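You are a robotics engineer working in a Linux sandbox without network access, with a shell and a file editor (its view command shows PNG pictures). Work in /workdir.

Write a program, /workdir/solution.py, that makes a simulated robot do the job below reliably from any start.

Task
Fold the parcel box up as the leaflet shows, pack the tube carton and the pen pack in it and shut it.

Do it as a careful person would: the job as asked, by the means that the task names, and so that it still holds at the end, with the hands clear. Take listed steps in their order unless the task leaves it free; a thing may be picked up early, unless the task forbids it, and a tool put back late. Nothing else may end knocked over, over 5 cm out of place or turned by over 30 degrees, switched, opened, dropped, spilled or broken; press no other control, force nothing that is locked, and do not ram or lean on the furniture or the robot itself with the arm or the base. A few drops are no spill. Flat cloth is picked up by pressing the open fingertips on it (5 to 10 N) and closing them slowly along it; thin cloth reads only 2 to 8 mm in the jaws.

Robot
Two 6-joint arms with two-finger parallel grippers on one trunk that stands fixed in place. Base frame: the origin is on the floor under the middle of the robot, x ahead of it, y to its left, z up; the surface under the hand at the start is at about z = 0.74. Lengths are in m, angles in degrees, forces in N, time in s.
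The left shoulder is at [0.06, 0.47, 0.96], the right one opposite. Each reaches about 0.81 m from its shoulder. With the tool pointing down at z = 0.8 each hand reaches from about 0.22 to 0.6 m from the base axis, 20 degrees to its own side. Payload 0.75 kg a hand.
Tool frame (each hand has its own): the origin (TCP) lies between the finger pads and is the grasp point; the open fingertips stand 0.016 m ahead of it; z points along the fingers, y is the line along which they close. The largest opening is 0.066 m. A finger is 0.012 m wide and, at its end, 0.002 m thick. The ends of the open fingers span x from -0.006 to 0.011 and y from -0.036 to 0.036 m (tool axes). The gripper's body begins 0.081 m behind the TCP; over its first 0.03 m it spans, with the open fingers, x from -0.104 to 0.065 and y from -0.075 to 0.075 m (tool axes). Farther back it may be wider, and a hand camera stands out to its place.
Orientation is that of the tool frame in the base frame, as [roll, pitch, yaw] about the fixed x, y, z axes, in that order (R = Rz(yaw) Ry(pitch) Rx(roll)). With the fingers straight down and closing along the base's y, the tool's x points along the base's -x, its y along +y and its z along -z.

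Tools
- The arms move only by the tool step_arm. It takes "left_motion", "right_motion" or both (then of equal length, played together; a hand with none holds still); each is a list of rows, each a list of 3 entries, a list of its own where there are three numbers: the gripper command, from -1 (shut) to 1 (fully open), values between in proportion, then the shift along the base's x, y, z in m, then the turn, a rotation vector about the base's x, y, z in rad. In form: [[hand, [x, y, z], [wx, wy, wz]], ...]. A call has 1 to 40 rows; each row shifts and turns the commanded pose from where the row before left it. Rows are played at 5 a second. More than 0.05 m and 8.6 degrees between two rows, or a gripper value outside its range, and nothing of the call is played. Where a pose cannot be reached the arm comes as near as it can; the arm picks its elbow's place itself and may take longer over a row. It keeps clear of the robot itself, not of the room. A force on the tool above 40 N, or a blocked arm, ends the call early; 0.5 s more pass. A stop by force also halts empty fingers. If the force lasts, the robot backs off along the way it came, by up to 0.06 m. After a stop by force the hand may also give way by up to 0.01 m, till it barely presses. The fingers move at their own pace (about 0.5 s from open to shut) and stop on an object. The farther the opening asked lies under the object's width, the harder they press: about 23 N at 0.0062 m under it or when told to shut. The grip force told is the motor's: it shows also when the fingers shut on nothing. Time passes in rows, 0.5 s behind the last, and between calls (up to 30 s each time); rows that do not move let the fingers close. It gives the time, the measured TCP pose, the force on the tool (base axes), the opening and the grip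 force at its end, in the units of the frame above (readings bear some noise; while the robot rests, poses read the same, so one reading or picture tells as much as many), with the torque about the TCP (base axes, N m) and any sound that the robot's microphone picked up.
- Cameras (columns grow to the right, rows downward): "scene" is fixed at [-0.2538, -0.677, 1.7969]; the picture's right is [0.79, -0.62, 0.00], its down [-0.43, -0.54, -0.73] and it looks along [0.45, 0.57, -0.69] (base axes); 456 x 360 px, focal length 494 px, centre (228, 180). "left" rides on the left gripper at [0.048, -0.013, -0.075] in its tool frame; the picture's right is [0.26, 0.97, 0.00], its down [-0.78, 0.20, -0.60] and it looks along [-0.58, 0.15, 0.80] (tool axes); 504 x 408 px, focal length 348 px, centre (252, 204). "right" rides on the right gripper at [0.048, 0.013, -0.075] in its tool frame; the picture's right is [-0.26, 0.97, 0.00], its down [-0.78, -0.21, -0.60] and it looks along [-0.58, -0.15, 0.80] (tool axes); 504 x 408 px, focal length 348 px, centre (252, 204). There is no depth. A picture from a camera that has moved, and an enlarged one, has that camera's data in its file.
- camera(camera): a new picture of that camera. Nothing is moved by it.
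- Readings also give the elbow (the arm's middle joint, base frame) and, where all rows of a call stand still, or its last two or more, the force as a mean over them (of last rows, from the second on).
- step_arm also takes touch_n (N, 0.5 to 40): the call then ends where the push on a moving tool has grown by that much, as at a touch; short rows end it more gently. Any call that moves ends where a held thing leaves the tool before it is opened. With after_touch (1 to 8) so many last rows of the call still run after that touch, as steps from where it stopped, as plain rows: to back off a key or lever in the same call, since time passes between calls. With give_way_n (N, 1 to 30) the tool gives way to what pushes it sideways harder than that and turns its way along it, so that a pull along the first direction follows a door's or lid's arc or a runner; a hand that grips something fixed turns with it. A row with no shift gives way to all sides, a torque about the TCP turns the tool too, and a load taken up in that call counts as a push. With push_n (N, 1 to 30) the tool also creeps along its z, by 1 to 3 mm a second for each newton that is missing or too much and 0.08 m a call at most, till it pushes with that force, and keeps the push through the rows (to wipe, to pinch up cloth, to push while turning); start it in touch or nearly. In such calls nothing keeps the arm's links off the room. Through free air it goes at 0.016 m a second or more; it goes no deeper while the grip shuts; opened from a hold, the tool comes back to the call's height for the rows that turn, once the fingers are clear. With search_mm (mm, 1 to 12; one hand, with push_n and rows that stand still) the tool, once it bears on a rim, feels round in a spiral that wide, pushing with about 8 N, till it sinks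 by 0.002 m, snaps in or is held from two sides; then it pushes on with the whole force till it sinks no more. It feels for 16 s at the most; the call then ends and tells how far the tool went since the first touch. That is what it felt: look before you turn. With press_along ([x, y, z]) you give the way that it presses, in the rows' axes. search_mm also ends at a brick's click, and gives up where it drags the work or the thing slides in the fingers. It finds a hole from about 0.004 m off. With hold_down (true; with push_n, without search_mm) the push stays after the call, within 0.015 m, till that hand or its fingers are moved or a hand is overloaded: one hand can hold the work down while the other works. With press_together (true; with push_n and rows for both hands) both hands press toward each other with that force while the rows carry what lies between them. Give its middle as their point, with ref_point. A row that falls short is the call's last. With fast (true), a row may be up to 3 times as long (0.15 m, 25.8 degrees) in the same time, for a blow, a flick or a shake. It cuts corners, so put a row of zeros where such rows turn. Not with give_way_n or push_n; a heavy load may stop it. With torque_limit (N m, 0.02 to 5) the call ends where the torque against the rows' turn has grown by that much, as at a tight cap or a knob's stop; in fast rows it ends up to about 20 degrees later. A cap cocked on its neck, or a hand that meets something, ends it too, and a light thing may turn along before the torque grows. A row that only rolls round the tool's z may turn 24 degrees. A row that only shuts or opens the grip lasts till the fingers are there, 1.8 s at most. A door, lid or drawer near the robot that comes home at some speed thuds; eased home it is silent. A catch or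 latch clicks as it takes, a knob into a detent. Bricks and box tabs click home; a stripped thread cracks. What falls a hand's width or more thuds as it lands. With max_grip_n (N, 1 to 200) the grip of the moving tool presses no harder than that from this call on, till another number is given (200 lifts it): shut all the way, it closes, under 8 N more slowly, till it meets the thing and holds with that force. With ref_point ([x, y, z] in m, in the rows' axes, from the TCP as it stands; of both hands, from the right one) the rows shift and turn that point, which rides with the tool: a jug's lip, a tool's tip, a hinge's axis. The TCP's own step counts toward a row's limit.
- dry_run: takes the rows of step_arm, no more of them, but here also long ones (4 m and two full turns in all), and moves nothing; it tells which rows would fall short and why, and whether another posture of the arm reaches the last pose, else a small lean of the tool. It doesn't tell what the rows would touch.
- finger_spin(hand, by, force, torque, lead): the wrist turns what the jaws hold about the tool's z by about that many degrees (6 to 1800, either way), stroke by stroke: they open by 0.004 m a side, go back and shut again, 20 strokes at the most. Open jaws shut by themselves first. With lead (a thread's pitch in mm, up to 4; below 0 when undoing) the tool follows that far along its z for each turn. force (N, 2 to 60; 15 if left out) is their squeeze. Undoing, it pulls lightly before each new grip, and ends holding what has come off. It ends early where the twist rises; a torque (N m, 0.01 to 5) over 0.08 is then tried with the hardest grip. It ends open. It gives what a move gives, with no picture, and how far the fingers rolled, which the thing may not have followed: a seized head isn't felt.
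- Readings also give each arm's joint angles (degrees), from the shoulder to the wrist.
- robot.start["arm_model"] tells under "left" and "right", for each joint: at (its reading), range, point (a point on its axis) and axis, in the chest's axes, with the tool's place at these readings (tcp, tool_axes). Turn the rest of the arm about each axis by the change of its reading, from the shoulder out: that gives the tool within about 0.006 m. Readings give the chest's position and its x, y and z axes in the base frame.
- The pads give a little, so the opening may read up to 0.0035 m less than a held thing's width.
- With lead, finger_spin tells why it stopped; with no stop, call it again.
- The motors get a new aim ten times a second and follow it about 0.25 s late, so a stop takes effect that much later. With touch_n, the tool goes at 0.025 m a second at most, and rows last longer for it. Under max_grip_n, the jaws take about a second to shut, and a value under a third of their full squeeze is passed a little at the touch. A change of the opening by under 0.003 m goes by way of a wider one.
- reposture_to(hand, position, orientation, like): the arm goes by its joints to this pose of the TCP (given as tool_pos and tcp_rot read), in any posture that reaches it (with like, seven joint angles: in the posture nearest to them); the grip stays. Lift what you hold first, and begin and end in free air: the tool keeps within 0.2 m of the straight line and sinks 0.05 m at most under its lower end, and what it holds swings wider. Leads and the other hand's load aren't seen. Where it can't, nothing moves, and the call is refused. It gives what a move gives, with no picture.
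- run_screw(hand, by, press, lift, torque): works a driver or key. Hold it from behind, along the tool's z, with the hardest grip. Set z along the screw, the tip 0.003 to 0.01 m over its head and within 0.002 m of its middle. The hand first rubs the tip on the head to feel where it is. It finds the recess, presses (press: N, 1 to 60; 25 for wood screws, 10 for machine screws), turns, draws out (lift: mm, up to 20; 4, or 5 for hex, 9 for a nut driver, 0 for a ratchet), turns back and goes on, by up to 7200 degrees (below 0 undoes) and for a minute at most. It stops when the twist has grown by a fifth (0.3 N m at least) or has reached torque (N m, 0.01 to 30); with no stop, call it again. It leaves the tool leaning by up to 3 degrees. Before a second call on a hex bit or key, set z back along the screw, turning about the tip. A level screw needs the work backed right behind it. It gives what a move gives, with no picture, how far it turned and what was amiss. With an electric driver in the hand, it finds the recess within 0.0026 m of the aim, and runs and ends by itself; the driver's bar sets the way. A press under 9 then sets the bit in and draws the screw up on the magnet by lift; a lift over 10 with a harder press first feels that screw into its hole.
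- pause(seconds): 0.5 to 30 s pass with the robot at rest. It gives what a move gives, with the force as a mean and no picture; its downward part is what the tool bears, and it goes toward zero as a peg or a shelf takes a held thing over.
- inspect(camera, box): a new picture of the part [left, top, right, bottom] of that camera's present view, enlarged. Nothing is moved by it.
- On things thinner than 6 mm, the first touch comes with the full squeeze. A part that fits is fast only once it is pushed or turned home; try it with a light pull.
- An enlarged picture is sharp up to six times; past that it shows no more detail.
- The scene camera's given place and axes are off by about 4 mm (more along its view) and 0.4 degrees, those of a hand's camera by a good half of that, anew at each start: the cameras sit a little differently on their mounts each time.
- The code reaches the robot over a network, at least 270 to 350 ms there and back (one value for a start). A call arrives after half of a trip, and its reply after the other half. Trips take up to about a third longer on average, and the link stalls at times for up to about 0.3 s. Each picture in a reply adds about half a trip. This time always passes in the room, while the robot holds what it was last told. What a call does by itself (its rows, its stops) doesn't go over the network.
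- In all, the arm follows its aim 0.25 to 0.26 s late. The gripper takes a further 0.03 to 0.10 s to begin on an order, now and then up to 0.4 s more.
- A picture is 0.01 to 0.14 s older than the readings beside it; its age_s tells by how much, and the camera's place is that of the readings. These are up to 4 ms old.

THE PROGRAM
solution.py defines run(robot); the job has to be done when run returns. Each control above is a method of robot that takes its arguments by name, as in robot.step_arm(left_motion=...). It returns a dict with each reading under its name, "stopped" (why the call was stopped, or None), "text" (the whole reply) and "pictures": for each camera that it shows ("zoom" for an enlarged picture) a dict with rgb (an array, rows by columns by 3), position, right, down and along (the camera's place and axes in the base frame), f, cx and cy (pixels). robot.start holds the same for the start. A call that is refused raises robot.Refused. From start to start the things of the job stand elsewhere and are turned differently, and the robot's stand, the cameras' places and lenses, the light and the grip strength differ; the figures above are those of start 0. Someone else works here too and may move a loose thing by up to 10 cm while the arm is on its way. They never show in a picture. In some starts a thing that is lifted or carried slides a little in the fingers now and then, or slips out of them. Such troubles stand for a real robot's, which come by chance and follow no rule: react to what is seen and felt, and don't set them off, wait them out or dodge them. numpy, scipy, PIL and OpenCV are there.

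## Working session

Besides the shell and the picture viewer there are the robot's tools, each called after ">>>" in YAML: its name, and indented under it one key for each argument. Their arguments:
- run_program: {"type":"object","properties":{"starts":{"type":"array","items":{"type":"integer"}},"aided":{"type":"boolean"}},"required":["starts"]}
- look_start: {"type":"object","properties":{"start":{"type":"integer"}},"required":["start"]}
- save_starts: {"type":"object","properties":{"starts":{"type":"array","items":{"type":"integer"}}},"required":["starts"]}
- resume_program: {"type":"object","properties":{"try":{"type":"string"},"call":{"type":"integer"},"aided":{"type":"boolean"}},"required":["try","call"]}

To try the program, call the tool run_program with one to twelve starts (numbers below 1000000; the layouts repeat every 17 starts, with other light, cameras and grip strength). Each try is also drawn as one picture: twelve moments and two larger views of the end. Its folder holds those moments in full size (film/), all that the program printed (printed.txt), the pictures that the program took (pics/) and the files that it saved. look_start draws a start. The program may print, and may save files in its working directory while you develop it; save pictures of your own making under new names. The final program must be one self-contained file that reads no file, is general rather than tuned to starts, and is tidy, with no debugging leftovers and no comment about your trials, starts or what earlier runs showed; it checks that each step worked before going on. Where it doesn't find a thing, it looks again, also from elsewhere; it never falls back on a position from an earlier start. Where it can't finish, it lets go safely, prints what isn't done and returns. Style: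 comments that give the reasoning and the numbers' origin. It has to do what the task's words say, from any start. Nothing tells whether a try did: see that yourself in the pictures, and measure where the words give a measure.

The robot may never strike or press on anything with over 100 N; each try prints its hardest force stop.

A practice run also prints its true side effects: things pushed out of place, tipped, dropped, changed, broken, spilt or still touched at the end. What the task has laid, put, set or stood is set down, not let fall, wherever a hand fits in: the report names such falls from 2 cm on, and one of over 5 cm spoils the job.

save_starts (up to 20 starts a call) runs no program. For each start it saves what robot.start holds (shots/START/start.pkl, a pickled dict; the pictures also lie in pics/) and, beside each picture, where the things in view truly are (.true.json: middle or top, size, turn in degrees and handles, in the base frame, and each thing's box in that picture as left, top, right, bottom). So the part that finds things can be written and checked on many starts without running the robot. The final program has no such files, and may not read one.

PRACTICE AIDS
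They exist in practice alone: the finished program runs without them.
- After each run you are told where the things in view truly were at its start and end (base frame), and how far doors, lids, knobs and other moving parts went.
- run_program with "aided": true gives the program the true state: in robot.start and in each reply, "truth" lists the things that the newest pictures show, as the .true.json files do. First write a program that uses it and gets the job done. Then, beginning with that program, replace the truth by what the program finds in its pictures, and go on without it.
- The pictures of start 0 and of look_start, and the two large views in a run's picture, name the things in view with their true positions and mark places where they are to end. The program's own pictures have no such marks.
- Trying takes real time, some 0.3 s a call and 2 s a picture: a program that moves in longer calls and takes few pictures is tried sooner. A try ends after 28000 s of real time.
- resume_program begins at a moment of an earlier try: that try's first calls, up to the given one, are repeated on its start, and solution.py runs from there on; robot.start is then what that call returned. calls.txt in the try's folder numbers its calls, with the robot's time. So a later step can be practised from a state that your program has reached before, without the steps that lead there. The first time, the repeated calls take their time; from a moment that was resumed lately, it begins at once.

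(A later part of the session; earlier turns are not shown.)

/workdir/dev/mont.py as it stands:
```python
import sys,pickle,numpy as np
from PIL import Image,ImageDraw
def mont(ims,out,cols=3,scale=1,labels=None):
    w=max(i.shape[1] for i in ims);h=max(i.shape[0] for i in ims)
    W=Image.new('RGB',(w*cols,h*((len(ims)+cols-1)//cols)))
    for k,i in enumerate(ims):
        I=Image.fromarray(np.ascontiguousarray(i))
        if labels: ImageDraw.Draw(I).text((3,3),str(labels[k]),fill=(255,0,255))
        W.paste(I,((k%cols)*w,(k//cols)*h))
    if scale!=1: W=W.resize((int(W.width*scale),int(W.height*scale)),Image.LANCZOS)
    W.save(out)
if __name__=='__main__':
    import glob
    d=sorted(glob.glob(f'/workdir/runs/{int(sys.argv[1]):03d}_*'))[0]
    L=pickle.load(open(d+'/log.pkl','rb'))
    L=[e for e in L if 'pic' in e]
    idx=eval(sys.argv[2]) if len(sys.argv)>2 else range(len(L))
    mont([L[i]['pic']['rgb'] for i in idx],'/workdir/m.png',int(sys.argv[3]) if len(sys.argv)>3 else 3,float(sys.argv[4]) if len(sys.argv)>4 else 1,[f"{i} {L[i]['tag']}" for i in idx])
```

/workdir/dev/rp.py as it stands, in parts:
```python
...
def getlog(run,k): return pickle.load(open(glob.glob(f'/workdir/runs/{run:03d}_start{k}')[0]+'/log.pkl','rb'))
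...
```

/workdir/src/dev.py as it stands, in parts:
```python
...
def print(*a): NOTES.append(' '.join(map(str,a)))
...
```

```bash
cd /workdir; cat dev/off.py dev/rp.py dev/ed.py; cat runs/064_start1/notes.txt | cut -c1-220 | head -230
```

```text
"""offline reach / clearance check: python3 dev/off.py x y headingdeg 'code using J' files..."""
import sys,numpy as np
from scipy.spatial import cKDTree
def load(files):
    G={}; exec(''.join(open(f'/workdir/src/{f}.py').read() for f in files),G); return G
def boxpts(x0,x1,y0,y1,b0,b1,d=7):
    g=lambda a,b:np.linspace(a,b,max(2,int((b-a)/d)+1))
    P=np.stack(np.meshgrid(g(x0,x1),g(y0,y1),g(b0,b1),indexing='ij'),-1).reshape(-1,3)
    return P[(P==[x0,y0,b0]).any(1)|(P==[x1,y1,b1]).any(1)]
FIN=np.array([(x*min(5+b*.305,27),y,b) for b in np.arange(0,93,4.) for x in(-1,-.5,0,.5,1) for y in(max(0,(b-8)*.11),min(2+b*.445,26))])
def body(name):
    c=-13 if name=='left' else 13
    return np.vstack([boxpts(-37,20,-77,77,92,120),boxpts(43,66,c-20,c+20,87,110),boxpts(-110,-60,-22,22,115,160),boxpts(-60,43,-22,22,120,150),boxpts(-30,30,-30,30,150,230)])
BODY={n:body(n) for n in('left','right')}
def cloud(arm):
    w=max(arm.opening,0)*500; F=np.vstack([FIN+[0,w,0],(FIN+[0,w,0])*[1,-1,1]]); P=np.vstack([F,BODY[arm.name]])
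    return arm.aim_p+((P*[1,1,-1]+[0,0,16])/1e3)@arm.aim_R.T,P[:,2]
def make(G,x,y,h,angles=None,verbose=True,cls='Folder'):
    import cv2
    from scipy.spatial.transform import Rotation
    start={}
    for n in('left','right'):
        p=G['PARK'][n];R=G['DOWN'];q=G['inverse'](n,p,R); q=q*[-1,1,1,-1,1,-1] if n=='left' else q
        start.update({n+'_tool_pos':p,n+'_tcp_rot':Rotation.from_matrix(R).as_euler('xyz',degrees=True),n+'_joint angles':np.degrees(np.insert(q,2,0)),n+'_ft_force':[0,0,0],n+'_grip_width':.066})
    class Rb: pass
    rb=Rb();rb.start=start; rig=G['Rig'](rb); box=G['Box'](x,y,np.radians(h)); box.angle.update(angles or {})
    J=G[cls](rig,box); S=dict(gap=999,low=999,t=0,pan={},reach=0,qm=999); J.S=S
    def panels():
        out={}
        for n,(_,_,_,o) in G['PANELS'].items():
            R,t=box.frame(n); out[n]=(R,t,np.array(o,np.float32))
        return out
    def move(plans,step=0.03,**kw):
        tr={}
        for arm,ways in plans.items():
            tr[arm]=[]; old=arm.row
            def row(p,R,o,f,arm=arm,old=old): r=old(p,R,o,f); tr[arm].append((p,R,o)); return r
            arm.row=row
            try: arm.rows([ways] if isinstance(ways,G['Way']) else ways,step)
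            finally: del arm.row
        n=max(map(len,tr.values())); S['t']+=n*.2+.85*((n+39)//40)
        if verbose:
          PN=panels()
          for i in range(n):
            for arm in tr:
                arm.aim_p,arm.aim_R,arm.opening=tr[arm][min(i,len(tr[arm])-1)]
                q=G['inverse'](arm.name,arm.aim_p,arm.aim_R); S['qm']=min(S['qm'],np.degrees(np.minimum(q-G['JOINT_RANGE'][:,0],G['JOINT_RANGE'][:,1]-q).min()))
                S['q4']=min(S.get('q4',999),np.degrees(q[4]))
                S['reach']=max(S['reach'],np.linalg.norm(arm.aim_p-arm.aim_R[:,2]*G['WRIST_TO_TCP']-G['SHOULDER'][arm.name]))
            C=[cloud(a) for a in rig.arms.values()]
            S['gap']=min(S['gap'],cKDTree(C[0][0]).query(C[1][0])[0].min()*1e3)
            for (P,b),nm in zip(C,'LR'):
                S['low']=min(S['low'],(P[b>60,2].min()-.74)*1e3)
                L=box.local(P); S['plat']=min(S.get('plat',999),np.hypot(np.maximum(P[:,0]-.18,0),np.maximum(P[:,2]-.83,0)).min()*1e3)
                for k,(R,t,o) in PN.items():
                    if abs(R[2,2]-1)<1e-6 and abs(t[2])<1e-6: continue
                    X=(L-t)@R; lo,hi=o.min(0),o.max(0)
                    d=np.linalg.norm(np.c_[np.maximum(0,np.maximum(lo-X[:,:2],X[:,:2]-hi)),np.maximum(0,abs(X[:,2]-1.3)-1.3)],axis=1)
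                    j=d.argmin()
                    if d[j]<6 and d[j]<=S['pan'].get(nm+' '+k,(99,))[0]: S['pan'][nm+' '+k]=(round(d[j]),int(b[j]))
        for arm in tr: arm.p,arm.R,arm.width=arm.aim_p,arm.aim_R,max(arm.opening,0.002)
    rig.move=move; rig.settle=rig.insist=lambda *a,**k:None; rig.pause=lambda t:S.update(t=S['t']+t)
    def tell(tag,*a):
        if verbose and not tag.startswith('lift'):
            print(f"{tag:16s} t={S['t']:.0f} gap={S['gap']:.0f} low={S['low']:.0f} reach={S['reach']:.3f} qm={S['qm']:.0f} q4={S.pop('q4',999):.0f} plat={S.pop('plat',999):.0f}",S['pan']); S.update(gap=999,low=999,pan={},reach=0,qm=999)
    J.tell=tell; J.look=lambda *a,**k:None; J.snap=lambda *a,**k:None
    return J
"""replay helpers: load src files and a run's log"""
import sys,pickle,glob,numpy as np,time
sys.path.insert(0,'/workdir/dev')
from mont import mont
def load(files,G=None):
    G={} if G is None else G
    exec(compile(''.join(open(f'/workdir/src/{f}.py').read() for f in files),'src','exec'),G); return G
def getlog(run,k): return pickle.load(open(glob.glob(f'/workdir/runs/{run:03d}_start{k}')[0]+'/log.pkl','rb'))
class Rb: pass
def mkrig(G,k,start=None):
    rb=Rb(); rb.start=start or pickle.load(open(f'/workdir/shots/{k}/start.pkl','rb')); return G['Rig'](rb)
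def view_of(G,rig,e):
    a=rig.arms[e['cam']]; a.read(e['read']); v=G['View'](a,e['pic']); v.pic=e['pic']; v.e=e; return v
def known(L):
    K={}
    for e in L:
        for t in e['truth'] or []: K[t['name']]=t
    return K
def overlay(G,v,body,pose=None,feature=None,im=None,reach=4):
    import cv2
    pose=pose or v.pose(); im=v.pic['rgb'].copy() if im is None else im
    w,n,f=G['find_edges'](v,pose,body,v.tint if feature is None else feature,reach)
    q=v.project(body.edges[:,:,0][w].mean(0),pose); m=(q*n).sum(1)-f
    for p,d in zip(q,m): cv2.circle(im,(int(round(p[0])),int(round(p[1]))),1,(0,200,0) if abs(d)<1.5 else (255,0,255),-1)
    return im
def calibrated(G,k,run=63):
    L=getlog(run,k); rig=mkrig(G,k); C,pl=pickle.load(open('/workdir/cal63.pkl','rb'))[k]
    for n,a in rig.arms.items(): a.offsets,a.mount,a.grey=C[n]
    return L,rig,[view_of(G,rig,e) for e in L if 'pic' in e],pl
def sub(f,a,b,n=1):
    f='/workdir/'+f; s=open(f).read(); assert a in s,(f,a); open(f,'w').write(s.replace(a,b) if n==0 else s.replace(a,b,n))
calibration 17 [0.7 0.9 0.9 1.1 0.8 1.5 1.1 1.4 0.9 1.3 1.2 1.2 1.7 1.2 0.7 1.2 1.2] [array([-0.4,  0.2, -0. ,  1.3, -0.4,  0.6]), array([ 0.3,  0. ,  0. , -0.4, -0.9,  0.1])]
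edge 0.2575000000000001 [0.4 0.  1.4]
pick tube carton 0.92 [0.8 0. ]
carry tube carton 0.0528 est position: [0.0001, -0.0, 0.9601]
chest axes: [[1.0, 0.0, 0.0], [0.0, 1.0, 0.0], [0.0, 0.0, 1.0]]
pick pen pack 0.77 [1.4 0.8]
carry pen pack 0.0383 est position: [0.0001, -0.0, 0.9601]
chest axes: [[1.0, 0.0, 0.0], [0.0, 1.0, 0.0], [0.0, 0.0, 1.0]]
== 60 t=130 flat  @0.426,0.026,82 drift [ 0.   0.  -0.6] fit [-0.   0.   0.4] 335 1.0
64 on  @0.424,0.027,82 l [ 0.7 40.9  2.8] F[-3.6  4.3 15.8] w59.8
65 dragged  @0.407,0.038,84 l [-3.7 42.9  3.3] F[ 4.3 -2.8  7.1] w59.9
== 71 t=153 dragged  @0.409,0.038,85 drift [ 3.5 -1.8 -5. ] fit [-0.9  0.1 -0.3] 359 1.0
74 on  @0.407,0.039,85 l [ 0.3 40.6  3.2] F[-3.   3.  14.7] w59.8
75 dragged  @0.404,0.040,85 l [-3.3 41.6  3.3] F[ 4.2 -3.6  4.8] w60.1
== 81 t=174 dragged  @0.406,0.040,85 drift [ 0.5  0.2 -5. ] fit [-0.3 -0.2  0.1] 353 1.0
85 on  @0.404,0.041,85 l [ 1.6 40.   3.2] F[-0.3 -0.5 16.9] w59.8
86 dragged  @0.403,0.041,85 l [-3.  40.9  3.3] F[ 2.8 -2.8  4.6] w60.3
== 92 t=196 dragged  @0.405,0.040,85 drift [-0.5  0.2 -5. ] fit [-0.8 -0.1  0.2] 349 1.0
99 pushed  @0.403,0.041,85 l [-109.9  112.7    4.7] F[-3.1 15.7  0.1] w47.1 r [-54.9 -26.    4.6] F[ -3.9 -14.3  28. ] w0.1
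100 prised NFE=56 @0.403,0.041,85 l [-109.6   89.    53.8] F[-1.8  5.2  4.4] w45.3
101 rest NFE=25 @0.403,0.042,85 l [-109.7  122.2   11. ] F[ 0.9 -0.   1. ] w45.4
102 centred NFE=70 @0.403,0.042,85 l [-109.1   75.8   42. ] F[-2.   2.   0.9] w45.3
103 gripped NFE=91 @0.403,0.042,85 l [-108.7   76.8   42.4] F[-1.8  1.7  2.9] w1.6
104 pulled NS=56 NFE=92 @0.403,0.042,85 l [-65.7  77.1  38.7] F[-12.4   6.5   7.1] w1.7 r [-53.9 -26.    4.7] F[ 1.7 -0.2 24.3] w0.1
105 let go NS=25 NFE=51 @0.404,0.042,85 l [-79.7  83.2  73.1] F[ 0.2 -0.6 -2.2] w45.0
113 75 NS=80 NFE=51 @0.403,0.041,85 l [-68.1  60.   39.4] F[-6.5  1.7 -2. ] w60.5
114 upright NS=92 NFE=51 @0.403,0.041,85 l [-65.7  60.   36.2] F[-7.6  0.4  1. ] w49.0
115 straight NS=94 NFE=-31 @0.403,0.041,85 l [-93.7  85.2  38.2] F[-1.6 -3.1 -3.5] w48.5
116 straight NS=101 NFE=-5 @0.403,0.041,85 l [-60.1  65.2  37.4] F[-5.8  2.8  2.7] w48.9
118 over NS=149 NFE=-41 NBE=-39 @0.404,0.041,85 l [-49.   63.4  20. ] F[-6.5  4.2  7.7] w26.1
119 up NS=89 NFE=-5 NBE=-19 @0.404,0.041,85 l [-92.2  57.5  74.3] F[-0.1  0.1 -1.8] w24.9
== 130 t=310 near side NS=89 NFE=-5 NBE=-19 @0.405,0.040,85 drift [ 0.8  0.1 -0.2] fit [-0.8  0.1  0.2] 630 0.98
135 on NS=89 NFE=-5 @0.403,0.041,85 l [-1.9 40.4  3.1] F[-0.2  1.5 14. ] w59.9
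136 dragged NS=88 NFE=-5 @0.363,0.037,89 l [-5.5 41.   3.9] F[ 1.6 -1.9  5.8] w59.9
== 142 t=333 dragged NS=88 NFE=-5 NBE=-19 @0.365,0.036,89 drift [ 4.5  1.2 -1. ] fit [-0.3  0.2  0.2] 405 0.96
149 pushed NS=88 NFE=-5 NBE=-19 @0.364,0.037,89 l [108.1 113.2   4.7] F[-3.8 16.1  1.5] w47.1 r [ 48.2 -27.7   4.4] F[ -0.5 -10.2  24.6] w0.2
150 prised FFE=52 NS=88 NFE=-5 NBE=-19 @0.364,0.037,88 l [108.3  93.   51.1] F[-0.6  6.3  5.3] w45.4
151 rest FFE=23 NS=88 NFE=-5 NBE=-19 @0.364,0.037,88 l [105.4 124.6  10.9] F[ 0.5 -1.3  0.9] w44.9
152 centred FFE=72 NS=88 NFE=-5 NBE=-19 @0.364,0.038,88 l [103.   73.2  41.7] F[-4.   3.   0.6] w44.7
153 gripped FFE=92 NS=88 NFE=-5 NBE=-19 @0.364,0.038,88 l [104.2  76.5  42.2] F[-2.4  2.3  6.3] w2.1
154 pulled FS=48 FFE=89 NS=88 NFE=-5 NBE=-19 @0.362,0.038,89 l [69.2 78.8 37.8] F[ 6.4 -2.2  1.2] w2.0 r [ 48.9 -27.6   4.2] F[-2.4 -1.3 21.8] w0.2
155 let go FS=21 FFE=49 NS=88 NFE=-5 NBE=-19 @0.362,0.038,89 l [81.7 84.5 71.8] F[ 2.9 -2.3 -1.4] w45.3
164 75 FS=76 FFE=49 NS=88 NFE=-5 NBE=-19 @0.362,0.038,89 l [71.8 57.2 36. ] F[ 9.2 -3.5 -0.1] w60.7
165 upright FS=93 FFE=49 NS=88 NFE=-5 NBE=-19 @0.362,0.039,90 l [67.3 56.7 33.2] F[10.2 -6.  -1. ] w49.3
166 straight FS=101 FFE=-45 NS=88 NFE=-5 NBE=-19 @0.361,0.040,90 l [98.1 76.1 32.9] F[1.  2.  1.9] w48.1
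167 straight FS=95 FFE=-6 NS=88 NFE=-5 NBE=-19 @0.361,0.040,90 l [66.8 58.6 32.6] F[2.7 2.4 0.4] w48.6
169 over FS=139 FFE=-12 FBE=-9 NS=88 NFE=-5 NBE=-19 @0.361,0.040,-270 l [53.7 55.8 25. ] F[ 7.3 -3.   2.2] w26.3
170 up FS=82 FFE=-5 NS=88 NFE=-5 NBE=-19 @0.361,0.040,-270 l [97.3 59.4 73.2] F[ 1.1 -0.5 -2. ] w25.4
== 181 t=449 far side FS=82 FFE=-5 NS=88 NFE=-5 NBE=-19 @0.363,0.040,90 drift [-1.7  3.8  0.8] fit [-0.4 -0.1  0.2] 591 0.96
188 near front ear FS=82 FFE=-5 NS=93 NFE=144 @0.362,0.042,-270 l [-67.1  45.6  22.1] F[0.5 4.1 2.3] w2.1
189 near front ear FS=82 FFE=-5 NS=89 NFE=83 @0.362,0.042,-270 l [-51.4  78.1  67.5] F[-0.4  0.  -2.7] w29.9
194 far front ear FS=88 FFE=143 NS=89 NFE=83 @0.361,0.043,-269 l [70.9 47.3 23.8] F[-4.4  4.8 -0.6] w2.3
195 far front ear FS=83 FFE=82 NS=89 NFE=83 @0.361,0.043,-269 l [56.2 78.5 71.3] F[ 0.1  0.1 -1.7] w30.6
== 206 t=527 front ears FS=82 FFE=82 NS=89 NFE=83 NBE=-19 @0.363,0.042,91 drift [0.4 2.1 0.8] fit [-1.   0.6  0. ] 583 0.97
213 near back ear FS=82 FFE=82 NS=87 NFE=83 @0.361,0.043,-269 r [-69.2 -47.1  25.4] F[2.4 1.8 0.2] w2.9
214 near back ear FS=82 FFE=82 NS=89 NFE=83 NBE=nan @0.361,0.043,-269 r [-54.6 -82.8  66.9] F[-0.6  0.1 -2.7] w30.1
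220 far back ear FS=84 FFE=82 FBE=141 NS=89 NFE=83 NBE=nan @0.360,0.042,-270 r [ 74.1 -48.2  27.7] F[-2.7 -0.6  1.4] w3.3
221 far back ear FS=83 FFE=82 FBE=81 NS=89 NFE=83 NBE=nan @0.360,0.042,-270 r [ 65.5 -79.5  70.3] F[ 0.3  0.3 -1.4] w29.7
== 232 t=606 back ears FS=83 FFE=82 FBE=81 NS=89 NFE=83 NBE=82 @0.362,0.041,90 drift [ 0.  -1.6 -1. ] fit [-0.4  0.1  0.5] 541 0.96
236 there FS=83 FFE=82 FBE=81 NS=89 NFE=83 NBE=82 @0.360,0.042,-270 r [-91.7  -2.2  23.2] F[ 1.7  4.8 -1.8] w49.5 l [-35.5 174.4  35.5] F[1.2 0.5 1.7] w65.8
237 lifted FS=83 FFE=82 FBE=81 NS=80 NFE=83 NBE=82 @0.359,0.042,-270 r [-89.9  -1.9  58.2] F[ 0.9  0.8 -3.4] w2.1 l [-35.1 174.6  34.8] F[-0.  -0.6  1.1] w65.8
239 down FW=3 WT=2 FS=83 FFE=82 FBE=81 NS=86 NFE=83 NBE=82 @0.358,0.044,-270 r [-89.5  -3.1  61.5] F[ 0.6  0.1 -1.9] w39.7 l [-36.6 133.1  31.3] F[-0.7  1.8  2.4] w65.8
== 244 t=632 propped FW=3 WT=2 FS=83 FFE=82 FBE=81 NS=86 NFE=83 NBE=82 @0.360,0.042,90 drift [-1.6  0.9 -0.5] fit [0.1 0.5 0. ] 125 0.53
249 held WT=11 IW=9 FS=82 FFE=82 FBE=81 NS=86 NFE=83 NBE=82 @0.358,0.041,-269 r [  4.8 114.9   4.9] F[-3.5 -4.9 18.6] w0.2 l [-33.1 136.3  30.5] F[-0.4  0.6 -1.1] w65.9
250 roll 75 WT=68 IW=12 FS=82 FFE=82 FBE=81 NS=86 NFE=83 NBE=82 @0.358,0.041,-269 l [-35.9 116.2  63.8] F[ 0.7  4.3 -3.9] w65.9
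254 rest WT=33 FS=82 FFE=82 FBE=81 NS=86 NFE=83 NBE=82 @0.358,0.041,-269 l [  7.  195.9  22.8] F[ 1.1  0.6 -0.2] w0.0
255 roll 110 WT=103 IW=9 FS=82 FFE=82 FBE=81 NS=86 NFE=83 NBE=82 @0.359,0.041,-269 l [ -1.4 115.1  38.1] F[-0.7  2.3  4.2] w0.0 r [  4.  115.3   4.8] F[-2.3 -4.1 20. ] w0.2
256 rest WT=53 FS=82 FFE=82 FBE=81 NS=86 NFE=83 NBE=82 @0.359,0.041,-269 l [  2.1 187.7  28.1] F[ 2.1 -0.6 -2.3] w0.0
== 265 t=680 hook WT=53 FS=82 FFE=82 FBE=81 NS=86 NFE=83 NBE=82 @0.360,0.039,91 drift [-0.1 -3.5  1. ] fit [ 0.1 -0.5  0. ] 167 0.97
269 gripped FW=43 WT=48 FS=82 FFE=82 FBE=81 NS=86 NFE=83 NBE=82 @0.357,0.040,-269 l [  1.7 114.4  57.5] F[-1.2  3.  -4.3] w1.8
270 let go FW=18 WT=53 FS=82 FFE=82 FBE=81 NS=86 NFE=83 NBE=82 @0.357,0.040,-269 l [  2.1 142.5  87.5] F[-0.6 -0.3 -2.4] w31.9
273 hooked FW=39 WT=103 IW=7 FS=82 FFE=85 FBE=81 NS=86 NFE=83 NBE=82 @0.357,0.040,-269 l [ 1.4 99.3 31.8] F[-0.3  4.2  3.4] w47.8 r [  1.7 -13.    4.9] F[ 0.1  0.5 16. ] w0.2
274 47/100 O[107.   18.1] FW=38 WT=104 IW=8 FS=83 FFE=86 FBE=81 NS=86 NFE=83 NBE=82 @0.357,0.040,-269 l [ 0.3 93.7 35.3] F[-0.1  3.2  0.3] w42.0
275 56/88 O[104.2  21.4] FW=45 WT=98 IW=7 FS=83 FFE=83 FBE=81 NS=86 NFE=83 NBE=82 @0.357,0.040,-269 l [ 0.  90.6 38.8] F[ 1.1  3.6 -5.7] w42.6
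276 66/76 O[98.9 26. ] FW=59 WT=86 IW=5 FS=82 FFE=83 FBE=81 NS=85 NFE=85 NBE=82 @0.357,0.040,-269 l [ 0.4 85.3 43.4] F[-0.1  3.2 -4.9] w42.6
277 78/70 O[90.8 28.4] FW=76 WT=73 IW=3 FS=81 FFE=88 FBE=81 NS=85 NFE=88 NBE=82 @0.357,0.040,-269 l [ 1.  74.8 46.4] F[-1.5  4.7 -0.6] w46.5
278 79/85 O[89.6 29.6] FW=82 WT=79 IW=5 FS=84 FFE=97 FBE=81 NS=86 NFE=91 NBE=82 @0.357,0.040,-269 l [ 1.2 69.9 43.4] F[0.4 1.5 1.1] w46.0
279 80/100 O[91.9 29.4] FW=81 WT=94 IW=10 FS=90 FFE=94 FBE=81 NS=90 NFE=89 NBE=82 @0.357,0.040,-269 l [ 1.5 71.1 37.1] F[-0.6  2.2  8. ] w42.0
280 87/98 O[90.9 31.2] FW=81 WT=92 IW=15 FS=91 FFE=95 FBE=81 NS=90 NFE=90 NBE=82 @0.357,0.040,-269 l [ 2.3 69.5 37.1] F[-1.9  3.6  8.8] w41.9
281 88/112 O[87.5 30.9] FW=84 WT=87 IW=31 FS=92 FFE=95 FBE=81 NS=91 NFE=92 NBE=82 @0.357,0.040,-269 l [ 2.6 67.4 33.4] F[-2.7  2.8 11.8] w37.9
STOPPED 283 stopped in row 2 (left hand): the held thing left the tool; the commanded pose is now the 
284 89/125 O[86.4 22.9] FW=88 WT=97 IW=38 FS=90 FFE=90 FBE=81 NS=91 NFE=90 NBE=82 @0.357,0.041,-269 l [ 2.3 67.5 23.1] F[-2.8  4.7  5.2] w33.4
285 90/140 O[83.9 20.4] FW=88 WT=98 IW=53 FS=90 FFE=90 FBE=81 NS=91 NFE=90 NBE=82 @0.357,0.038,-269 l [ 3.7 71.6 19.5] F[-2.   3.4  5.4] w26.1
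286 90/155 O[81.9 20. ] FW=89 WT=97 IW=61 FS=90 FFE=90 FBE=81 NS=91 NFE=90 NBE=82 @0.357,0.037,-269 l [ 3.5 72.8 18.9] F[-3.1  4.8  8.2] w21.8
287 90/168 O[79.5 19.6] FW=90 WT=70 IW=101 FS=88 FFE=90 FBE=81 NS=90 NFE=90 NBE=82 @0.357,0.035,-270 l [ 2.7 76.5 19. ] F[ 0.7 -2.2  3.2] w13.7
288 90/180 O[78.7 19. ] FW=90 WT=72 IW=108 FS=88 FFE=90 FBE=81 NS=88 NFE=90 NBE=82 @0.357,0.034,-270 l [ 2.9 79.  18.6] F[ 1.1 -2.5  0.6] w9.0
289 pinched FW=90 WT=72 IW=108 FS=88 FFE=90 FBE=81 NS=88 NFE=90 NBE=82 @0.357,0.036,-270 l [ 3.  78.3 18.5] F[ 2.9 -3.8  2.5] w8.7
SOUND 292  1.0, 0.0], [-0.0005, 0.0, 1.0]] heard: click, click
293 let go FW=89 WT=80 IW=99 FS=89 FFE=90 FBE=81 NS=89 NFE=90 NBE=82 @0.357,0.039,-270 l [ 3.  77.4 67. ] F[ 0.9 -0.4 -1.8] w30.0
== 303 t=762 locked FW=89 WT=80 IW=99 FS=89 FFE=90 FBE=81 NS=89 NFE=90 NBE=82 @0.359,0.038,90 drift [-1.1 -0.5 -1. ] fit [-0.7 -0.1  0. ] 539 0.98
307 slid FW=90 WT=80 IW=100 FS=89 FFE=nan FBE=81 NS=89 NFE=nan NBE=82 @0.396,0.160,-270 l [ 2.  79.2 24.5] F[ 1.9 -2.5  0. ] w8.3
310 tilted FW=90 WT=80 IW=100 FS=89 FFE=nan FBE=81 NS=89 NFE=nan NBE=82 @0.396,0.161,-270 l [ 1.8 80.1 25.9] F[ 2.7 -1.   0.5] w8.3 r [   3.4 -315.8   35.5] F[-2.9 -1.7  1.7] w65.8
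315 held FW=89 WT=80 IW=99 BW=2 LID=2 FS=89 FFE=nan FBE=81 NS=89 NFE=nan NBE=82 @0.398,0.162,-269 l [  1.6 -39.6   3.3] F[-1.5  0.5 17.9] w0.2 r [   0.1 -278.3   34. ] F[-1.  -0.9  0.6] w65.8
316 bent FW=89 WT=80 IW=99 BW=27 LID=15 FS=88 FFE=nan FBE=81 NS=89 NFE=nan NBE=82 @0.398,0.162,-269 l [  1.6 -39.6   3.3] F[-1.5  1.9 17.7] w0.2 r [   1.6 -221.7  156.4] F[ 0.5 -0.5 -1.8] w65.9
318 rest FW=89 WT=80 IW=99 BW=8 FS=89 FFE=nan FBE=81 NS=89 NFE=nan NBE=82 @0.399,0.162,-269 l [  2.  -40.5  19.4] F[ 1.5 -1.6 -1. ] w0.2 r [  -6.8 -318.1   44.4] F[ 1.8  0.2 -2.8] w65.8
== 328 t=822 back bent FW=89 WT=80 IW=99 BW=8 FS=89 FFE=90 FBE=81 NS=89 NFE=90 NBE=82 @0.401,0.161,91 drift [0.5 1.2 1. ] fit [-0.9  0.5 -0.2] 508 0.95
334 flat FW=89 WT=80 IW=99 BW=7 FS=89 FFE=nan FBE=81 NS=89 NFE=nan NBE=82 NW=13 @0.401,0.164,90 l [ -20.9 -205.9    3.9] F[-0.   0.6 20.3] w0.0 r [-123.2 -230.7   30. ] F[-0.6 -1.6 -3. ] w66.2
335 85 FW=89 WT=80 IW=99 BW=6 FS=89 FFE=nan FBE=81 NS=89 NFE=nan NBE=82 NW=43 @0.406,0.170,-269 l [ -20.6 -206.5    3.8] F[ 1.1  1.3 20.5] w0.0 r [-113.7 -231.2   43.7] F[-11.   -4.6  -4. ] w66.2
336 shut FW=90 WT=80 IW=99 BW=6 FS=89 FFE=nan FBE=81 NS=89 NFE=nan NBE=82 NW=19 @0.406,0.170,-269 l [ -20.6 -206.6    3.8] F[-0.1  3.9 22. ] w0.0 r [-144.  -250.9   19.1] F[0.8 0.8 2. ] w0.1
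337 120 FW=90 WT=80 IW=99 BW=6 FS=89 FFE=nan FBE=81 NS=89 NFE=nan NBE=82 NW=37 @0.410,0.173,-269 l [ -19.3 -206.4    3.5] F[ 3.2  2.2 20.4] w0.0 r [-119.9 -250.    20.7] F[-19.   -9.9  10.2] w0.1
339 over FW=90 WT=80 IW=99 BW=6 FS=89 FFE=nan FBE=81 NS=89 NFE=nan NBE=82 NW=9 @0.415,0.177,-269 l [ -17.6 -206.2    3.7] F[ 3.8  3.7 21.7] w0.0 r [-124.8 -251.3    3.8] F[-19.   -7.6   5.5] w0.1
341 up FW=90 WT=80 IW=99 BW=5 FS=89 FFE=nan FBE=81 NS=89 NFE=nan NBE=82 NW=18 @0.412,0.172,90 l [ -32.9 -209.6   28.4] F[ 2.4 -1.9 -2.3] w0.0 r [-120.1 -325.4   72.2] F[ 1.7  1.4 -3. ] w0.1
== 351 t=882 near wing FW=90 WT=80 IW=99 BW=5 FS=89 FFE=90 FBE=81 NS=89 NFE=90 NBE=82 NW=18 @0.414,0.171,90 drift [13.9  9.5 -0.8] fit [-0.4  0.7  0. ] 569 0.95
356 flat FW=nan WT=80 IW=99 BW=6 FS=89 FFE=nan FBE=81 FaW=21 NS=89 NFE=nan NBE=82 NW=18 @0.410,0.175,-270 l [  21.4 -207.4    3.6] F[ 0.4  0.4 22. ] w0.0 r [ 122.2 -230.8   29. ] F[-1.6 -1.  -3.1] w66.1
357 85 FW=nan WT=80 IW=99 BW=6 FS=89 FFE=nan FBE=81 FaW=49 NS=89 NFE=nan NBE=82 NW=18 @0.412,0.173,89 l [  19.3 -207.9    3.7] F[-1.4 -0.1 23.4] w0.0 r [ 110.1 -236.    38. ] F[13.6 -0.1 -6.2] w66.1
358 shut FW=nan WT=80 IW=99 BW=6 FS=89 FFE=nan FBE=81 FaW=22 NS=89 NFE=nan NBE=82 NW=18 @0.412,0.173,89 l [  19.7 -207.6    3.6] F[-0.9  0.2 24. ] w0.0 r [ 139.6 -240.3   18.5] F[ 0.4 -0.5  0.8] w0.0
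359 120 FW=nan WT=80 IW=99 BW=6 FS=89 FFE=nan FBE=81 FaW=119 NS=89 NFE=nan NBE=82 NW=18 @0.412,0.173,89 l [  19.6 -207.6    3.6] F[-1.1  0.9 22.8] w0.0 r [  87.8 -245.6   20.8] F[7.1 0.3 1.9] w0.0
361 over FW=89 WT=80 IW=99 BW=6 FS=89 FFE=nan FBE=81 FaW=172 NS=89 NFE=nan NBE=82 NW=18 @0.412,0.173,89 l [  19.7 -207.7    3.6] F[-0.4  1.1 22.4] w0.0 r [  61.7 -242.3    9.5] F[3.  0.4 0.4] w0.0
363 up FW=89 WT=80 IW=99 BW=6 FS=89 FFE=nan FBE=81 FaW=102 NS=89 NFE=nan NBE=82 NW=18 @0.412,0.173,89 l [  24.3 -203.7   26.6] F[ 3.9 -3.5 -2.9] w0.0 r [ 115.  -314.    68.1] F[ 3.4  2.5 -2.2] w0.0
== 373 t=942 far wing FW=89 WT=80 IW=99 BW=6 FS=89 FFE=90 FBE=81 FaW=102 NS=89 NFE=90 NBE=82 NW=18 @0.414,0.172,89 drift [ 0.4  0.3 -1. ] fit [-0.7  0.5 -0.2] 536 0.93
378 flat FW=89 WT=80 IW=99 BW=6 FL=18 FS=89 FFE=nan FBE=81 FaW=102 NS=89 NFE=nan NBE=82 NW=18 @0.412,0.173,88 l [   5.  -206.4    3.6] F[-2.3  3.1 26.2] w0.0 r [   4.  -283.3   31.9] F[-2.  -1.5 -2.5] w66.0
379 85 FW=89 WT=80 IW=99 BW=6 FL=60 FS=89 FFE=nan FBE=81 FaW=102 NS=89 NFE=nan NBE=82 NW=18 @0.412,0.173,89 l [   1.4 -206.3    3.6] F[-2.6  5.3 24.2] w0.0 r [   1.1 -268.6   44.6] F[ 0.2 -8.7 -2.5] w66.0
380 shut FW=89 WT=80 IW=99 BW=6 FL=29 FS=89 FFE=nan FBE=81 FaW=102 NS=89 NFE=nan NBE=82 NW=18 @0.412,0.173,89 l [   1.4 -206.4    3.6] F[-2.3  3.8 25. ] w0.0 r [  -2.4 -327.5   18.8] F[ 0.3 -0.2  1.2] w0.0
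381 120 FW=89 WT=80 IW=99 BW=6 FL=127 FS=89 FFE=nan FBE=81 FaW=102 NS=89 NFE=nan NBE=82 NW=18 @0.412,0.173,89 l [   1.5 -206.4    3.6] F[-2.3  3.9 24.6] w0.0 r [   1.1 -266.9   19.4] F[-0.7 -4.   6.4] w0.0
381 over FW=89 WT=80 IW=99 BW=6 FL=127 FS=89 FFE=nan FBE=81 FaW=102 NS=89 NFE=nan NBE=82 NW=18 @0.412,0.173,89 l [   1.5 -206.4    3.6] F[-2.3  3.9 24.6] w0.0 r [   1.1 -266.9   19.4] F[-0.7 -4.   6.4] w0.0
383 up FW=89 WT=80 IW=99 BW=6 FL=64 FS=89 FFE=nan FBE=81 FaW=102 NS=89 NFE=nan NBE=82 NW=18 @0.412,0.174,88 l [   1.5 -202.4   24.9] F[ 3.4 -3.3 -3. ] w0.0 r [   4.6 -317.2   68.8] F[ 2.3  1.3 -1.6] w0.0
== 393 t=992 flap FW=89 WT=80 IW=99 BW=6 FL=64 FS=89 FFE=90 FBE=81 FaW=102 NS=89 NFE=90 NBE=82 NW=18 @0.414,0.173,88 drift [ 0.7  0.5 -0.8] fit [-0.   0.2  0.4] 520 0.95
398 slid FW=90 WT=81 IW=100 BW=6 FL=64 FS=89 FFE=90 FBE=81 FaW=102 NS=89 NFE=nan NBE=82 NW=nan @0.392,0.042,90 l [ 0.5 77.9 23.7] F[-2.1  2.9  3.1] w8.3
== 409 t=1025 slid FW=89 WT=80 IW=99 BW=6 FL=64 FS=89 FFE=90 FBE=81 FaW=102 NS=89 NFE=90 NBE=82 NW=18 @0.394,0.040,90 drift [3.5 0.2 0. ] fit [-0.4  0.1 -0.1] 589 0.97
413 steady FW=89 WT=80 IW=99 BW=6 FL=64 FS=89 FFE=nan FBE=81 FaW=102 NS=89 NFE=nan NBE=82 NW=18 @0.394,0.039,90 l [-91.5  27.8  34.2] F[-0.6  1.1  7.6] w1.8
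416 back up FW=89 WT=80 IW=99 BW=91 LID=24 FL=64 FS=89 FFE=nan FBE=90 FaW=101 NS=89 NFE=nan NBE=90 NW=18 @0.395,0.040,-270 r [  1.8 -11.1 182.7] F[-2.  -3.8  0.6] w66.1 l [-92.   26.9  34.2] F[ 0.8 -0.1  6.3] w1.8
417 rest FW=89 WT=80 IW=99 BW=39 LID=8 FL=64 FS=89 FFE=nan FBE=84 FaW=101 NS=89 NFE=nan NBE=84 NW=18 @0.395,0.040,-270 r [  -1.8 -259.1  182.2] F[ 3.1  1.6 -0.7] w66.1 l [-92.1  26.9  34.2] F[ 0.1 -0.4  6.6] w1.8
== 428 t=1078 back up FW=89 WT=80 IW=99 BW=38 LID=8 FL=64 FS=89 FFE=90 FBE=84 FaW=101 NS=89 NFE=90 NBE=84 NW=18 @0.397,0.039,90 drift [ 3.4 -1.1  0.1] fit [-0.6 -0.1  0.3] 624 0.93
pick pen pack 0.87 [ 5.2 -1.6]
pick pen pack 0.86 [0.8 0. ]
carry pen pack 0.0377 st position: [-0.0001, 0.0003, 0.96]
chest axes: [[1.0, 0.0, 0.0], [0.0, 1.0, 0.0], [0.0, 0.0, 1.0]]
pick tube carton 0.82 [3.8 0. ]
pick tube carton 0.79 [ 0.  -0.8]
carry tube carton 0.0531 st position: [-0.0001, 0.0003, 0.96]
chest axes: [[1.0, 0.0, 0.0], [0.0, 1.0, 0.0], [0.0, 0.0, 1.0]]
== 469 t=1175 packed FW=89 WT=80 IW=99 BW=38 LID=8 FL=64 FS=89 FFE=90 FBE=84 FaW=101 NS=89 NFE=90 NBE=84 NW=18 @0.397,0.039,90 drift [ 0.6  0.1 -0.3] fit [-0.5 -0.   0.3] 597 0.91
472 steady FW=89 WT=80 IW=99 BW=38 LID=8 FL=64 FS=89 FFE=nan FBE=84 FaW=101 NS=89 NFE=nan NBE=84 NW=18 @0.394,0.040,89 l [-91.8  26.1  33.7] F[ 2.2 -1.5 10.1] w1.8
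475 46 FW=89 WT=80 IW=99 BW=91 LID=48 FL=64 FS=89 FFE=nan FBE=90 FaW=101 NS=89 NFE=nan NBE=90 NW=18 @0.394,0.040,89 r [  6.1 -11.9 108.4] F[-2.3 -3.4  1.6] w0.4 l [-91.8  26.2  33.6] F[ 0.9  0.6 11.1] w1.7
477 66 FW=89 WT=80 IW=99 BW=90 LID=66 FL=64 FS=89 FFE=nan FBE=90 FaW=101 NS=89 NFE=nan NBE=90 NW=18 @0.394,0.041,89 r [ 5.9  2.2 85.8] F[-1.8 -2.5  2.7] w0.4
480 taken FW=89 WT=80 IW=99 BW=90 LID=69 FL=66 FS=89 FFE=nan FBE=90 FaW=101 NS=89 NFE=nan NBE=90 NW=15 @0.394,0.041,89 r [ 4.3  4.2 85.6] F[-1.4 -1.7  0.8] w0.4 l [ 1.  60.5 95.7] F[-2.3  1.8  0.9] w37.8
484 behind FW=89 WT=80 IW=99 BW=90 LID=69 FL=66 FS=89 FFE=nan FBE=90 FaW=101 NS=89 NFE=nan NBE=90 NW=15 @0.395,0.041,89 r [   5.  -100.2   38.3] F[ 2.3  1.8 -2.7] w0.4 l [ 0.4 59.9 95.8] F[-2.2  0.3  0.1] w37.8
485 backstop FW=89 WT=80 IW=99 BW=90 LID=69 FL=66 FS=89 FFE=nan FBE=90 FaW=101 NS=89 NFE=nan NBE=90 NW=15 @0.395,0.041,89 r [  5.8 -87.9  39.4] F[-1.2 -2.   1.5] w0.4 l [ 0.5 59.9 95.8] F[-1.6  0.5  1.7] w37.8
486 flap in FW=89 WT=80 IW=99 BW=90 LID=71 FL=109 FS=89 FFE=nan FBE=90 FaW=101 NS=89 NFE=nan NBE=90 NW=14 @0.395,0.038,89 r [  4.  -83.2  38.7] F[-0.3 -4.   0.8] w0.4 l [ 1.1 46.4 84.2] F[-2.6  5.4  1.8] w38.2
492 insist [-0.   4.2  0. ] [ 0.  -0.8 -0.6] FW=89 WT=80 IW=99 BW=90 LID=70 FL=112 FS=89 FFE=nan FBE=90 FaW=101 NS=89 NFE=nan NBE=90 NW=14 @0.396,0.038,89 r [  3.6 -82.6  38.2] F[-0.4 -2.8  0. ] w0.4 l [ 0.6 45.8 83.9] F
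493 lid 76 FW=89 WT=80 IW=98 BW=90 LID=74 FL=103 FS=89 FFE=nan FBE=90 FaW=101 NS=89 NFE=nan NBE=90 NW=9 @0.395,0.039,89 r [  4.2 -83.   38.3] F[-0.4 -3.6 -1. ] w0.4 l [ 0.7 50.5 72.6] F[0.8 2.1 3.5] w38.4
494 lid 80 FW=89 WT=80 IW=98 BW=90 LID=80 FL=102 FS=89 FFE=nan FBE=90 FaW=101 NS=89 NFE=nan NBE=90 NW=2 @0.395,0.039,89 r [  4.1 -82.6  38.2] F[-0.2 -3.7  0.2] w0.4 l [ 1.1 52.2 60.5] F[0.4 0.6 3.9] w38.0
495 eased FW=89 WT=80 IW=98 BW=90 LID=79 FL=95 FS=89 FFE=nan FBE=90 FaW=101 NS=89 NFE=nan NBE=90 NW=2 @0.394,0.042,89 r [  5.6 -86.5  37.7] F[0.  0.  0.1] w0.4 l [-0.  56.3 62.8] F[ 2.4 -2.8 -1.7] w37.9
496 free FW=89 WT=80 IW=98 BW=70 LID=51 FL=76 FS=89 FFE=nan FBE=88 FaW=101 NS=89 NFE=nan NBE=88 NW=10 @0.395,0.050,89 r [  6.9 -96.7  37.5] F[ 1.3 -1.1  0.5] w0.4 l [-0.6 45.9 97.8] F[-2.8  1.5  0.6] w0.0
497 home FW=89 WT=80 IW=98 BW=61 LID=46 FL=65 FS=89 FFE=nan FBE=87 FaW=101 NS=89 NFE=nan NBE=87 NW=10 @0.395,0.056,89 r [   6.8 -102.9   37.2] F[-0.1 -0.4  0.6] w0.4 l [-6.2 41.5 40.8] F[-1.7  1.4  0.7] w0.0
498 top off FW=89 WT=80 IW=98 BW=61 LID=46 FL=65 FS=89 FFE=nan FBE=87 FaW=101 NS=89 NFE=nan NBE=87 NW=10 @0.395,0.056,89 r [   6.7 -102.9   37.1] F[ 0.2 -0.4  1. ] w0.4 l [-1.5 38.4 86.4] F[ 0.5  0.8 -1.7] w0.0
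499 back off FW=89 WT=80 IW=98 BW=51 LID=45 FL=65 FS=89 FFE=nan FBE=86 FaW=101 NS=89 NFE=nan NBE=86 NW=10 @0.395,0.056,89 r [   2.3 -141.2   49.6] F[ 1.6  2.7 -2.5] w0.4 l [-1.7 38.  87.4] F[ 0.3 -0.4 -1.6] w0.0
== 509 t=1275 shut FW=89 WT=80 IW=98 BW=51 LID=45 FL=65 FS=89 FFE=90 FBE=86 FaW=101 NS=89 NFE=90 NBE=86 NW=10 @0.397,0.055,89 drift [ 0.5 16.  -1.3] fit [-0.2  0.1  0.3] 354 0.94
```

```bash
cd /workdir; cat > /tmp/a.py <<'E'
import sys; sys.path.insert(0,'/workdir/dev')
from rp import *
L=getlog(64,1)
for e in L:
    if e.get('n') in (334,335,357):
        print(e['n'])
        for t in e['truth']:
            if t['name'] in('parcel box','parcel box lid','parcel box right lid wing','parcel box left lid wing'): print('  ',{k:v for k,v in t.items() if k!='box'})
E
python3 /tmp/a.py; for k in 10 13 16; do echo start $k; grep -E "^[0-9]+ (flat|85|shut|120|over|up) FW" runs/064_start$k/notes.txt | sed -E 's/FW=[0-9na]+ WT=[0-9na]+ IW=[0-9na]+ //; s/[NF][FB]E=[-0-9na]+ //g; s/[NF]S=[0-9na]+ //g' | head -12; done
```

```text
334
   {'name': 'parcel box', 'centre': [0.401, 0.164, 0.751], 'size': [0.183, 0.163, 0.003], 'yaw': 180.0, 'tilt': 7, 'foot_top_z': [0.74, 0.762]}
   {'name': 'parcel box lid', 'centre': [0.399, -0.039, 0.741], 'moves': 'turns', 'axis': [-1.0, 0.01, 0.0], 'pivot': [0.4, 0.038, 0.741], 'now': 0.0, 'shut_open': [90.0, 0.0]}
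   {'name': 'parcel box right lid wing', 'centre': [0.296, -0.041, 0.745], 'handles': [[0.284, -0.051, 0.748]], 'moves': 'turns', 'axis': [0.01, 1.0, 0.0], 'pivot': [0.312, -0.038, 0.741], 'now': 13.2, 'shut_open': [90.0, 0.0]}
   {'name': 'parcel box left lid wing', 'centre': [0.504, -0.042, 0.742], 'handles': [[0.515, -0.053, 0.742]], 'moves': 'turns', 'axis': [-0.01, -1.0, 0.0], 'pivot': [0.486, -0.04, 0.741], 'now': 0.6, 'shut_open': [90.0, 0.0]}
335
   {'name': 'parcel box', 'centre': [0.406, 0.17, 0.75], 'size': [0.183, 0.163, 0.003], 'yaw': -179.0, 'tilt': 6, 'foot_top_z': [0.74, 0.76]}
   {'name': 'parcel box lid', 'centre': [0.408, -0.033, 0.741], 'moves': 'turns', 'axis': [-1.0, -0.01, 0.0], 'pivot': [0.408, 0.043, 0.741], 'now': 0.0, 'shut_open': [90.0, 0.0]}
   {'name': 'parcel box right lid wing', 'centre': [0.309, -0.037, 0.753], 'handles': [[0.3, -0.047, 0.761]], 'moves': 'turns', 'axis': [-0.01, 1.0, 0.0], 'pivot': [0.321, -0.034, 0.741], 'now': 42.8, 'shut_open': [90.0, 0.0]}
   {'name': 'parcel box left lid wing', 'centre': [0.513, -0.035, 0.742], 'handles': [[0.524, -0.045, 0.742]], 'moves': 'turns', 'axis': [0.01, -1.0, 0.0], 'pivot': [0.495, -0.032, 0.741], 'now': 0.7, 'shut_open': [90.0, 0.0]}
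357
   {'name': 'parcel box', 'centre': [0.412, 0.173, 0.751], 'size': [0.183, 0.163, 0.003], 'yaw': 179.0, 'tilt': 6, 'foot_top_z': [0.74, 0.761]}
   {'name': 'parcel box lid', 'centre': [0.407, -0.03, 0.741], 'moves': 'turns', 'axis': [-1.0, 0.02, 0.0], 'pivot': [0.409, 0.047, 0.741], 'now': 0.0, 'shut_open': [90.0, 0.0]}
   {'name': 'parcel box left lid wing', 'centre': [0.505, -0.035, 0.754], 'handles': [[0.513, -0.046, 0.763]], 'moves': 'turns', 'axis': [-0.02, -1.0, 0.0], 'pivot': [0.494, -0.032, 0.741], 'now': 48.9, 'shut_open': [90.0, 0.0]}
   {'name': 'parcel box right lid wing', 'centre': [0.304, -0.03, 0.747], 'handles': [[0.292, -0.04, 0.75]], 'moves': 'turns', 'axis': [0.02, 1.0, 0.0], 'pivot': [0.32, -0.028, 0.741], 'now': 18.0, 'shut_open': [90.0, 0.0]}
start 10
328 flat BW=7 NW=17 @0.411,0.158,88 l [ -19.7 -206.1    3.1] F[-1.1  1.4 21.7] w0.0 r [-124.3 -232.5   30.7] F[-1.1 -1.9 -3. ] w65.9
329 85 BW=6 NW=54 @0.418,0.164,89 l [ -22.8 -207.1    3. ] F[ 1.8  1.7 21.7] w0.0 r [-113.8 -231.6   45.4] F[-12.   -7.4   1.8] w65.9
330 shut BW=6 NW=29 @0.418,0.164,89 l [ -23.  -207.3    3. ] F[ 1.2  3.1 24.5] w0.0 r [-144.8 -252.6   19.9] F[ 1.9 -0.2  1. ] w0.0
331 120 BW=6 NW=100 @0.418,0.164,89 l [ -22.8 -207.3    2.9] F[ 0.5  2.9 23.6] w0.0 r [ -91.7 -251.1   27.3] F[-6.7 -1.5  5.7] w0.0
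333 over BW=6 NW=132 @0.418,0.164,89 l [ -22.7 -207.3    2.9] F[ 0.3  3.6 23.8] w0.0 r [ -84.4 -249.4   12.6] F[-6.4 -3.   7.5] w0.0
335 up BW=6 NW=77 @0.417,0.164,88 l [ -28.6 -206.9   24.9] F[ 3.  -4.1 -1.3] w0.0 r [-115.  -323.4   71.6] F[ 2.1  1.9 -3. ] w0.0
start 13
325 flat BW=6 NW=14 @0.401,0.161,90 l [ -17.5 -208.     2.8] F[ 0.1  1.8 23.8] w0.1 r [-119.6 -232.6   29.5] F[-0.4 -1.1 -3.4] w66.2
326 85 BW=6 NW=30 @0.409,0.166,-270 l [ -16.  -208.1    2.6] F[ 0.5  3.5 21.4] w0.1 r [-113.6 -233.8   37.4] F[-12.2  -3.5  -5. ] w66.2
327 shut BW=6 NW=13 @0.409,0.167,-269 l [ -19.2 -208.6    2.6] F[ 0.6  4.2 23.4] w0.1 r [-143.9 -251.4   17.9] F[0.8 0.8 1.2] w0.3
328 120 BW=6 NW=28 @0.413,0.171,-269 l [ -17.  -208.6    2.6] F[ 3.3  2.4 22. ] w0.1 r [-120.5 -251.7   16.6] F[-19.4  -9.1   7.4] w0.3
330 over BW=6 NW=2 @0.418,0.174,-269 l [ -16.1 -207.9    2.5] F[ 4.   4.9 22.7] w0.1 r [-124.3 -251.8    1.1] F[-23.1 -13.1  10.9] w0.3
332 up BW=5 NW=11 @0.414,0.169,90 l [ -33.9 -212.    27.4] F[ 3.  -2.7 -2.5] w0.1 r [-119.2 -327.1   71.6] F[ 1.3  1.9 -2.4] w0.3
347 flat BW=6 FaW=22 NW=11 @0.413,0.168,90 l [  22.1 -207.9    2.5] F[ 1.2  0.3 25.2] w0.0 r [ 121.8 -233.8   28.3] F[-1.4 -2.  -2.3] w66.3
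348 85 BW=6 FaW=77 NW=11 @0.413,0.168,90 l [  22.  -207.9    2.5] F[ 0.2  0.6 26.1] w0.0 r [ 105.1 -236.1   42.5] F[10.4 -1.  -3.7] w66.3
349 shut BW=6 FaW=38 NW=11 @0.413,0.168,90 l [  22.1 -207.9    2.4] F[ 1.5  0.8 24.7] w0.0 r [ 133.3 -247.3   17.6] F[0.5 0.3 0.8] w0.1
350 120 BW=6 FaW=141 NW=11 @0.413,0.168,90 l [  22.  -207.9    2.4] F[ 1.6 -0.4 24.7] w0.0 r [  77.  -242.3   20.9] F[5.5 0.6 1.3] w0.1
352 over BW=6 FaW=172 NW=11 @0.413,0.168,90 l [  22.  -208.     2.4] F[-0.6  1.5 22.8] w0.0 r [  57.2 -243.6    8.6] F[3.2 1.3 1.7] w0.1
354 up BW=6 FaW=102 NW=11 @0.413,0.169,90 l [  17.4 -204.    18.7] F[ 4.7 -4.1 -2.5] w0.0 r [ 108.2 -319.2   67.6] F[ 2.6  2.  -1.6] w0.1
start 16
344 flat BW=7 NW=20 @0.406,-0.161,-89 r [ -16.9 -205.5    2.9] F[-0.6  1.5 19. ] w0.1 l [-121.9 -232.4   30. ] F[-1.3 -1.6 -2.9] w66.2
345 85 BW=7 NW=70 @0.413,-0.166,-90 r [ -19.7 -205.5    2.7] F[ 0.5  1.1 20.8] w0.1 l [-106.  -231.    48.8] F[-7.3 -2.  -0.8] w66.1
346 shut BW=7 NW=34 @0.413,-0.166,-90 r [ -19.8 -205.6    2.8] F[ 0.5  4.  22.1] w0.1 l [-144.5 -251.    19.4] F[-0.4  1.1  0.7] w0.1
347 120 BW=7 NW=100 @0.413,-0.166,-90 r [ -19.7 -205.6    2.7] F[ 1.   2.2 21.4] w0.1 l [ -90.9 -251.2   25.2] F[-7.  -1.6  5.4] w0.1
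349 over BW=7 NW=134 @0.413,-0.166,-90 r [ -19.6 -205.6    2.7] F[-0.1  3.  21.8] w0.1 l [ -82.9 -250.6   12.1] F[-7.9 -2.2  5.8] w0.1
351 up BW=7 NW=78 @0.413,-0.166,-89 r [ -25.3 -207.    32.4] F[ 3.6 -3.7 -2.1] w0.1 l [-113.7 -324.7   70.8] F[ 2.2  1.6 -3. ] w0.1
366 flat BW=7 FaW=26 NW=78 @0.411,-0.167,-90 r [  20.1 -207.8    2.9] F[-5.2  6.8 25.9] w0.1 l [ 119.3 -232.8   28.2] F[-2.5 -1.6 -2. ] w65.9
367 85 BW=7 FaW=81 NW=78 @0.411,-0.167,-90 r [  19.9 -208.1    2.9] F[-5.5  6.9 26.7] w0.1 l [ 101.5 -234.4   42.3] F[10.6 -1.2 -4. ] w65.9
368 shut BW=7 FaW=40 NW=78 @0.411,-0.166,-90 r [  20.  -207.2    2.8] F[-3.7  6.5 27. ] w0.1 l [ 133.5 -245.5   18.5] F[0.5 0.2 0.8] w0.0
369 120 BW=7 FaW=136 NW=78 @0.411,-0.166,-90 r [  20.  -207.2    2.8] F[-3.3  6.  26.4] w0.1 l [  77.6 -244.6   21. ] F[7.4 2.3 2.4] w0.0
371 over BW=7 FaW=172 NW=78 @0.411,-0.166,-90 r [  20.2 -207.2    2.9] F[-4.   6.2 27.6] w0.1 l [  55.4 -244.4    8.4] F[3.4 1.6 0.3] w0.0
373 up BW=7 FaW=102 NW=78 @0.411,-0.167,-90 r [  17.1 -205.7   22.3] F[ 3.3 -4.4 -2.4] w0.1 l [ 106.6 -319.1   67.2] F[ 3.5  1.7 -1.3] w0.0
```

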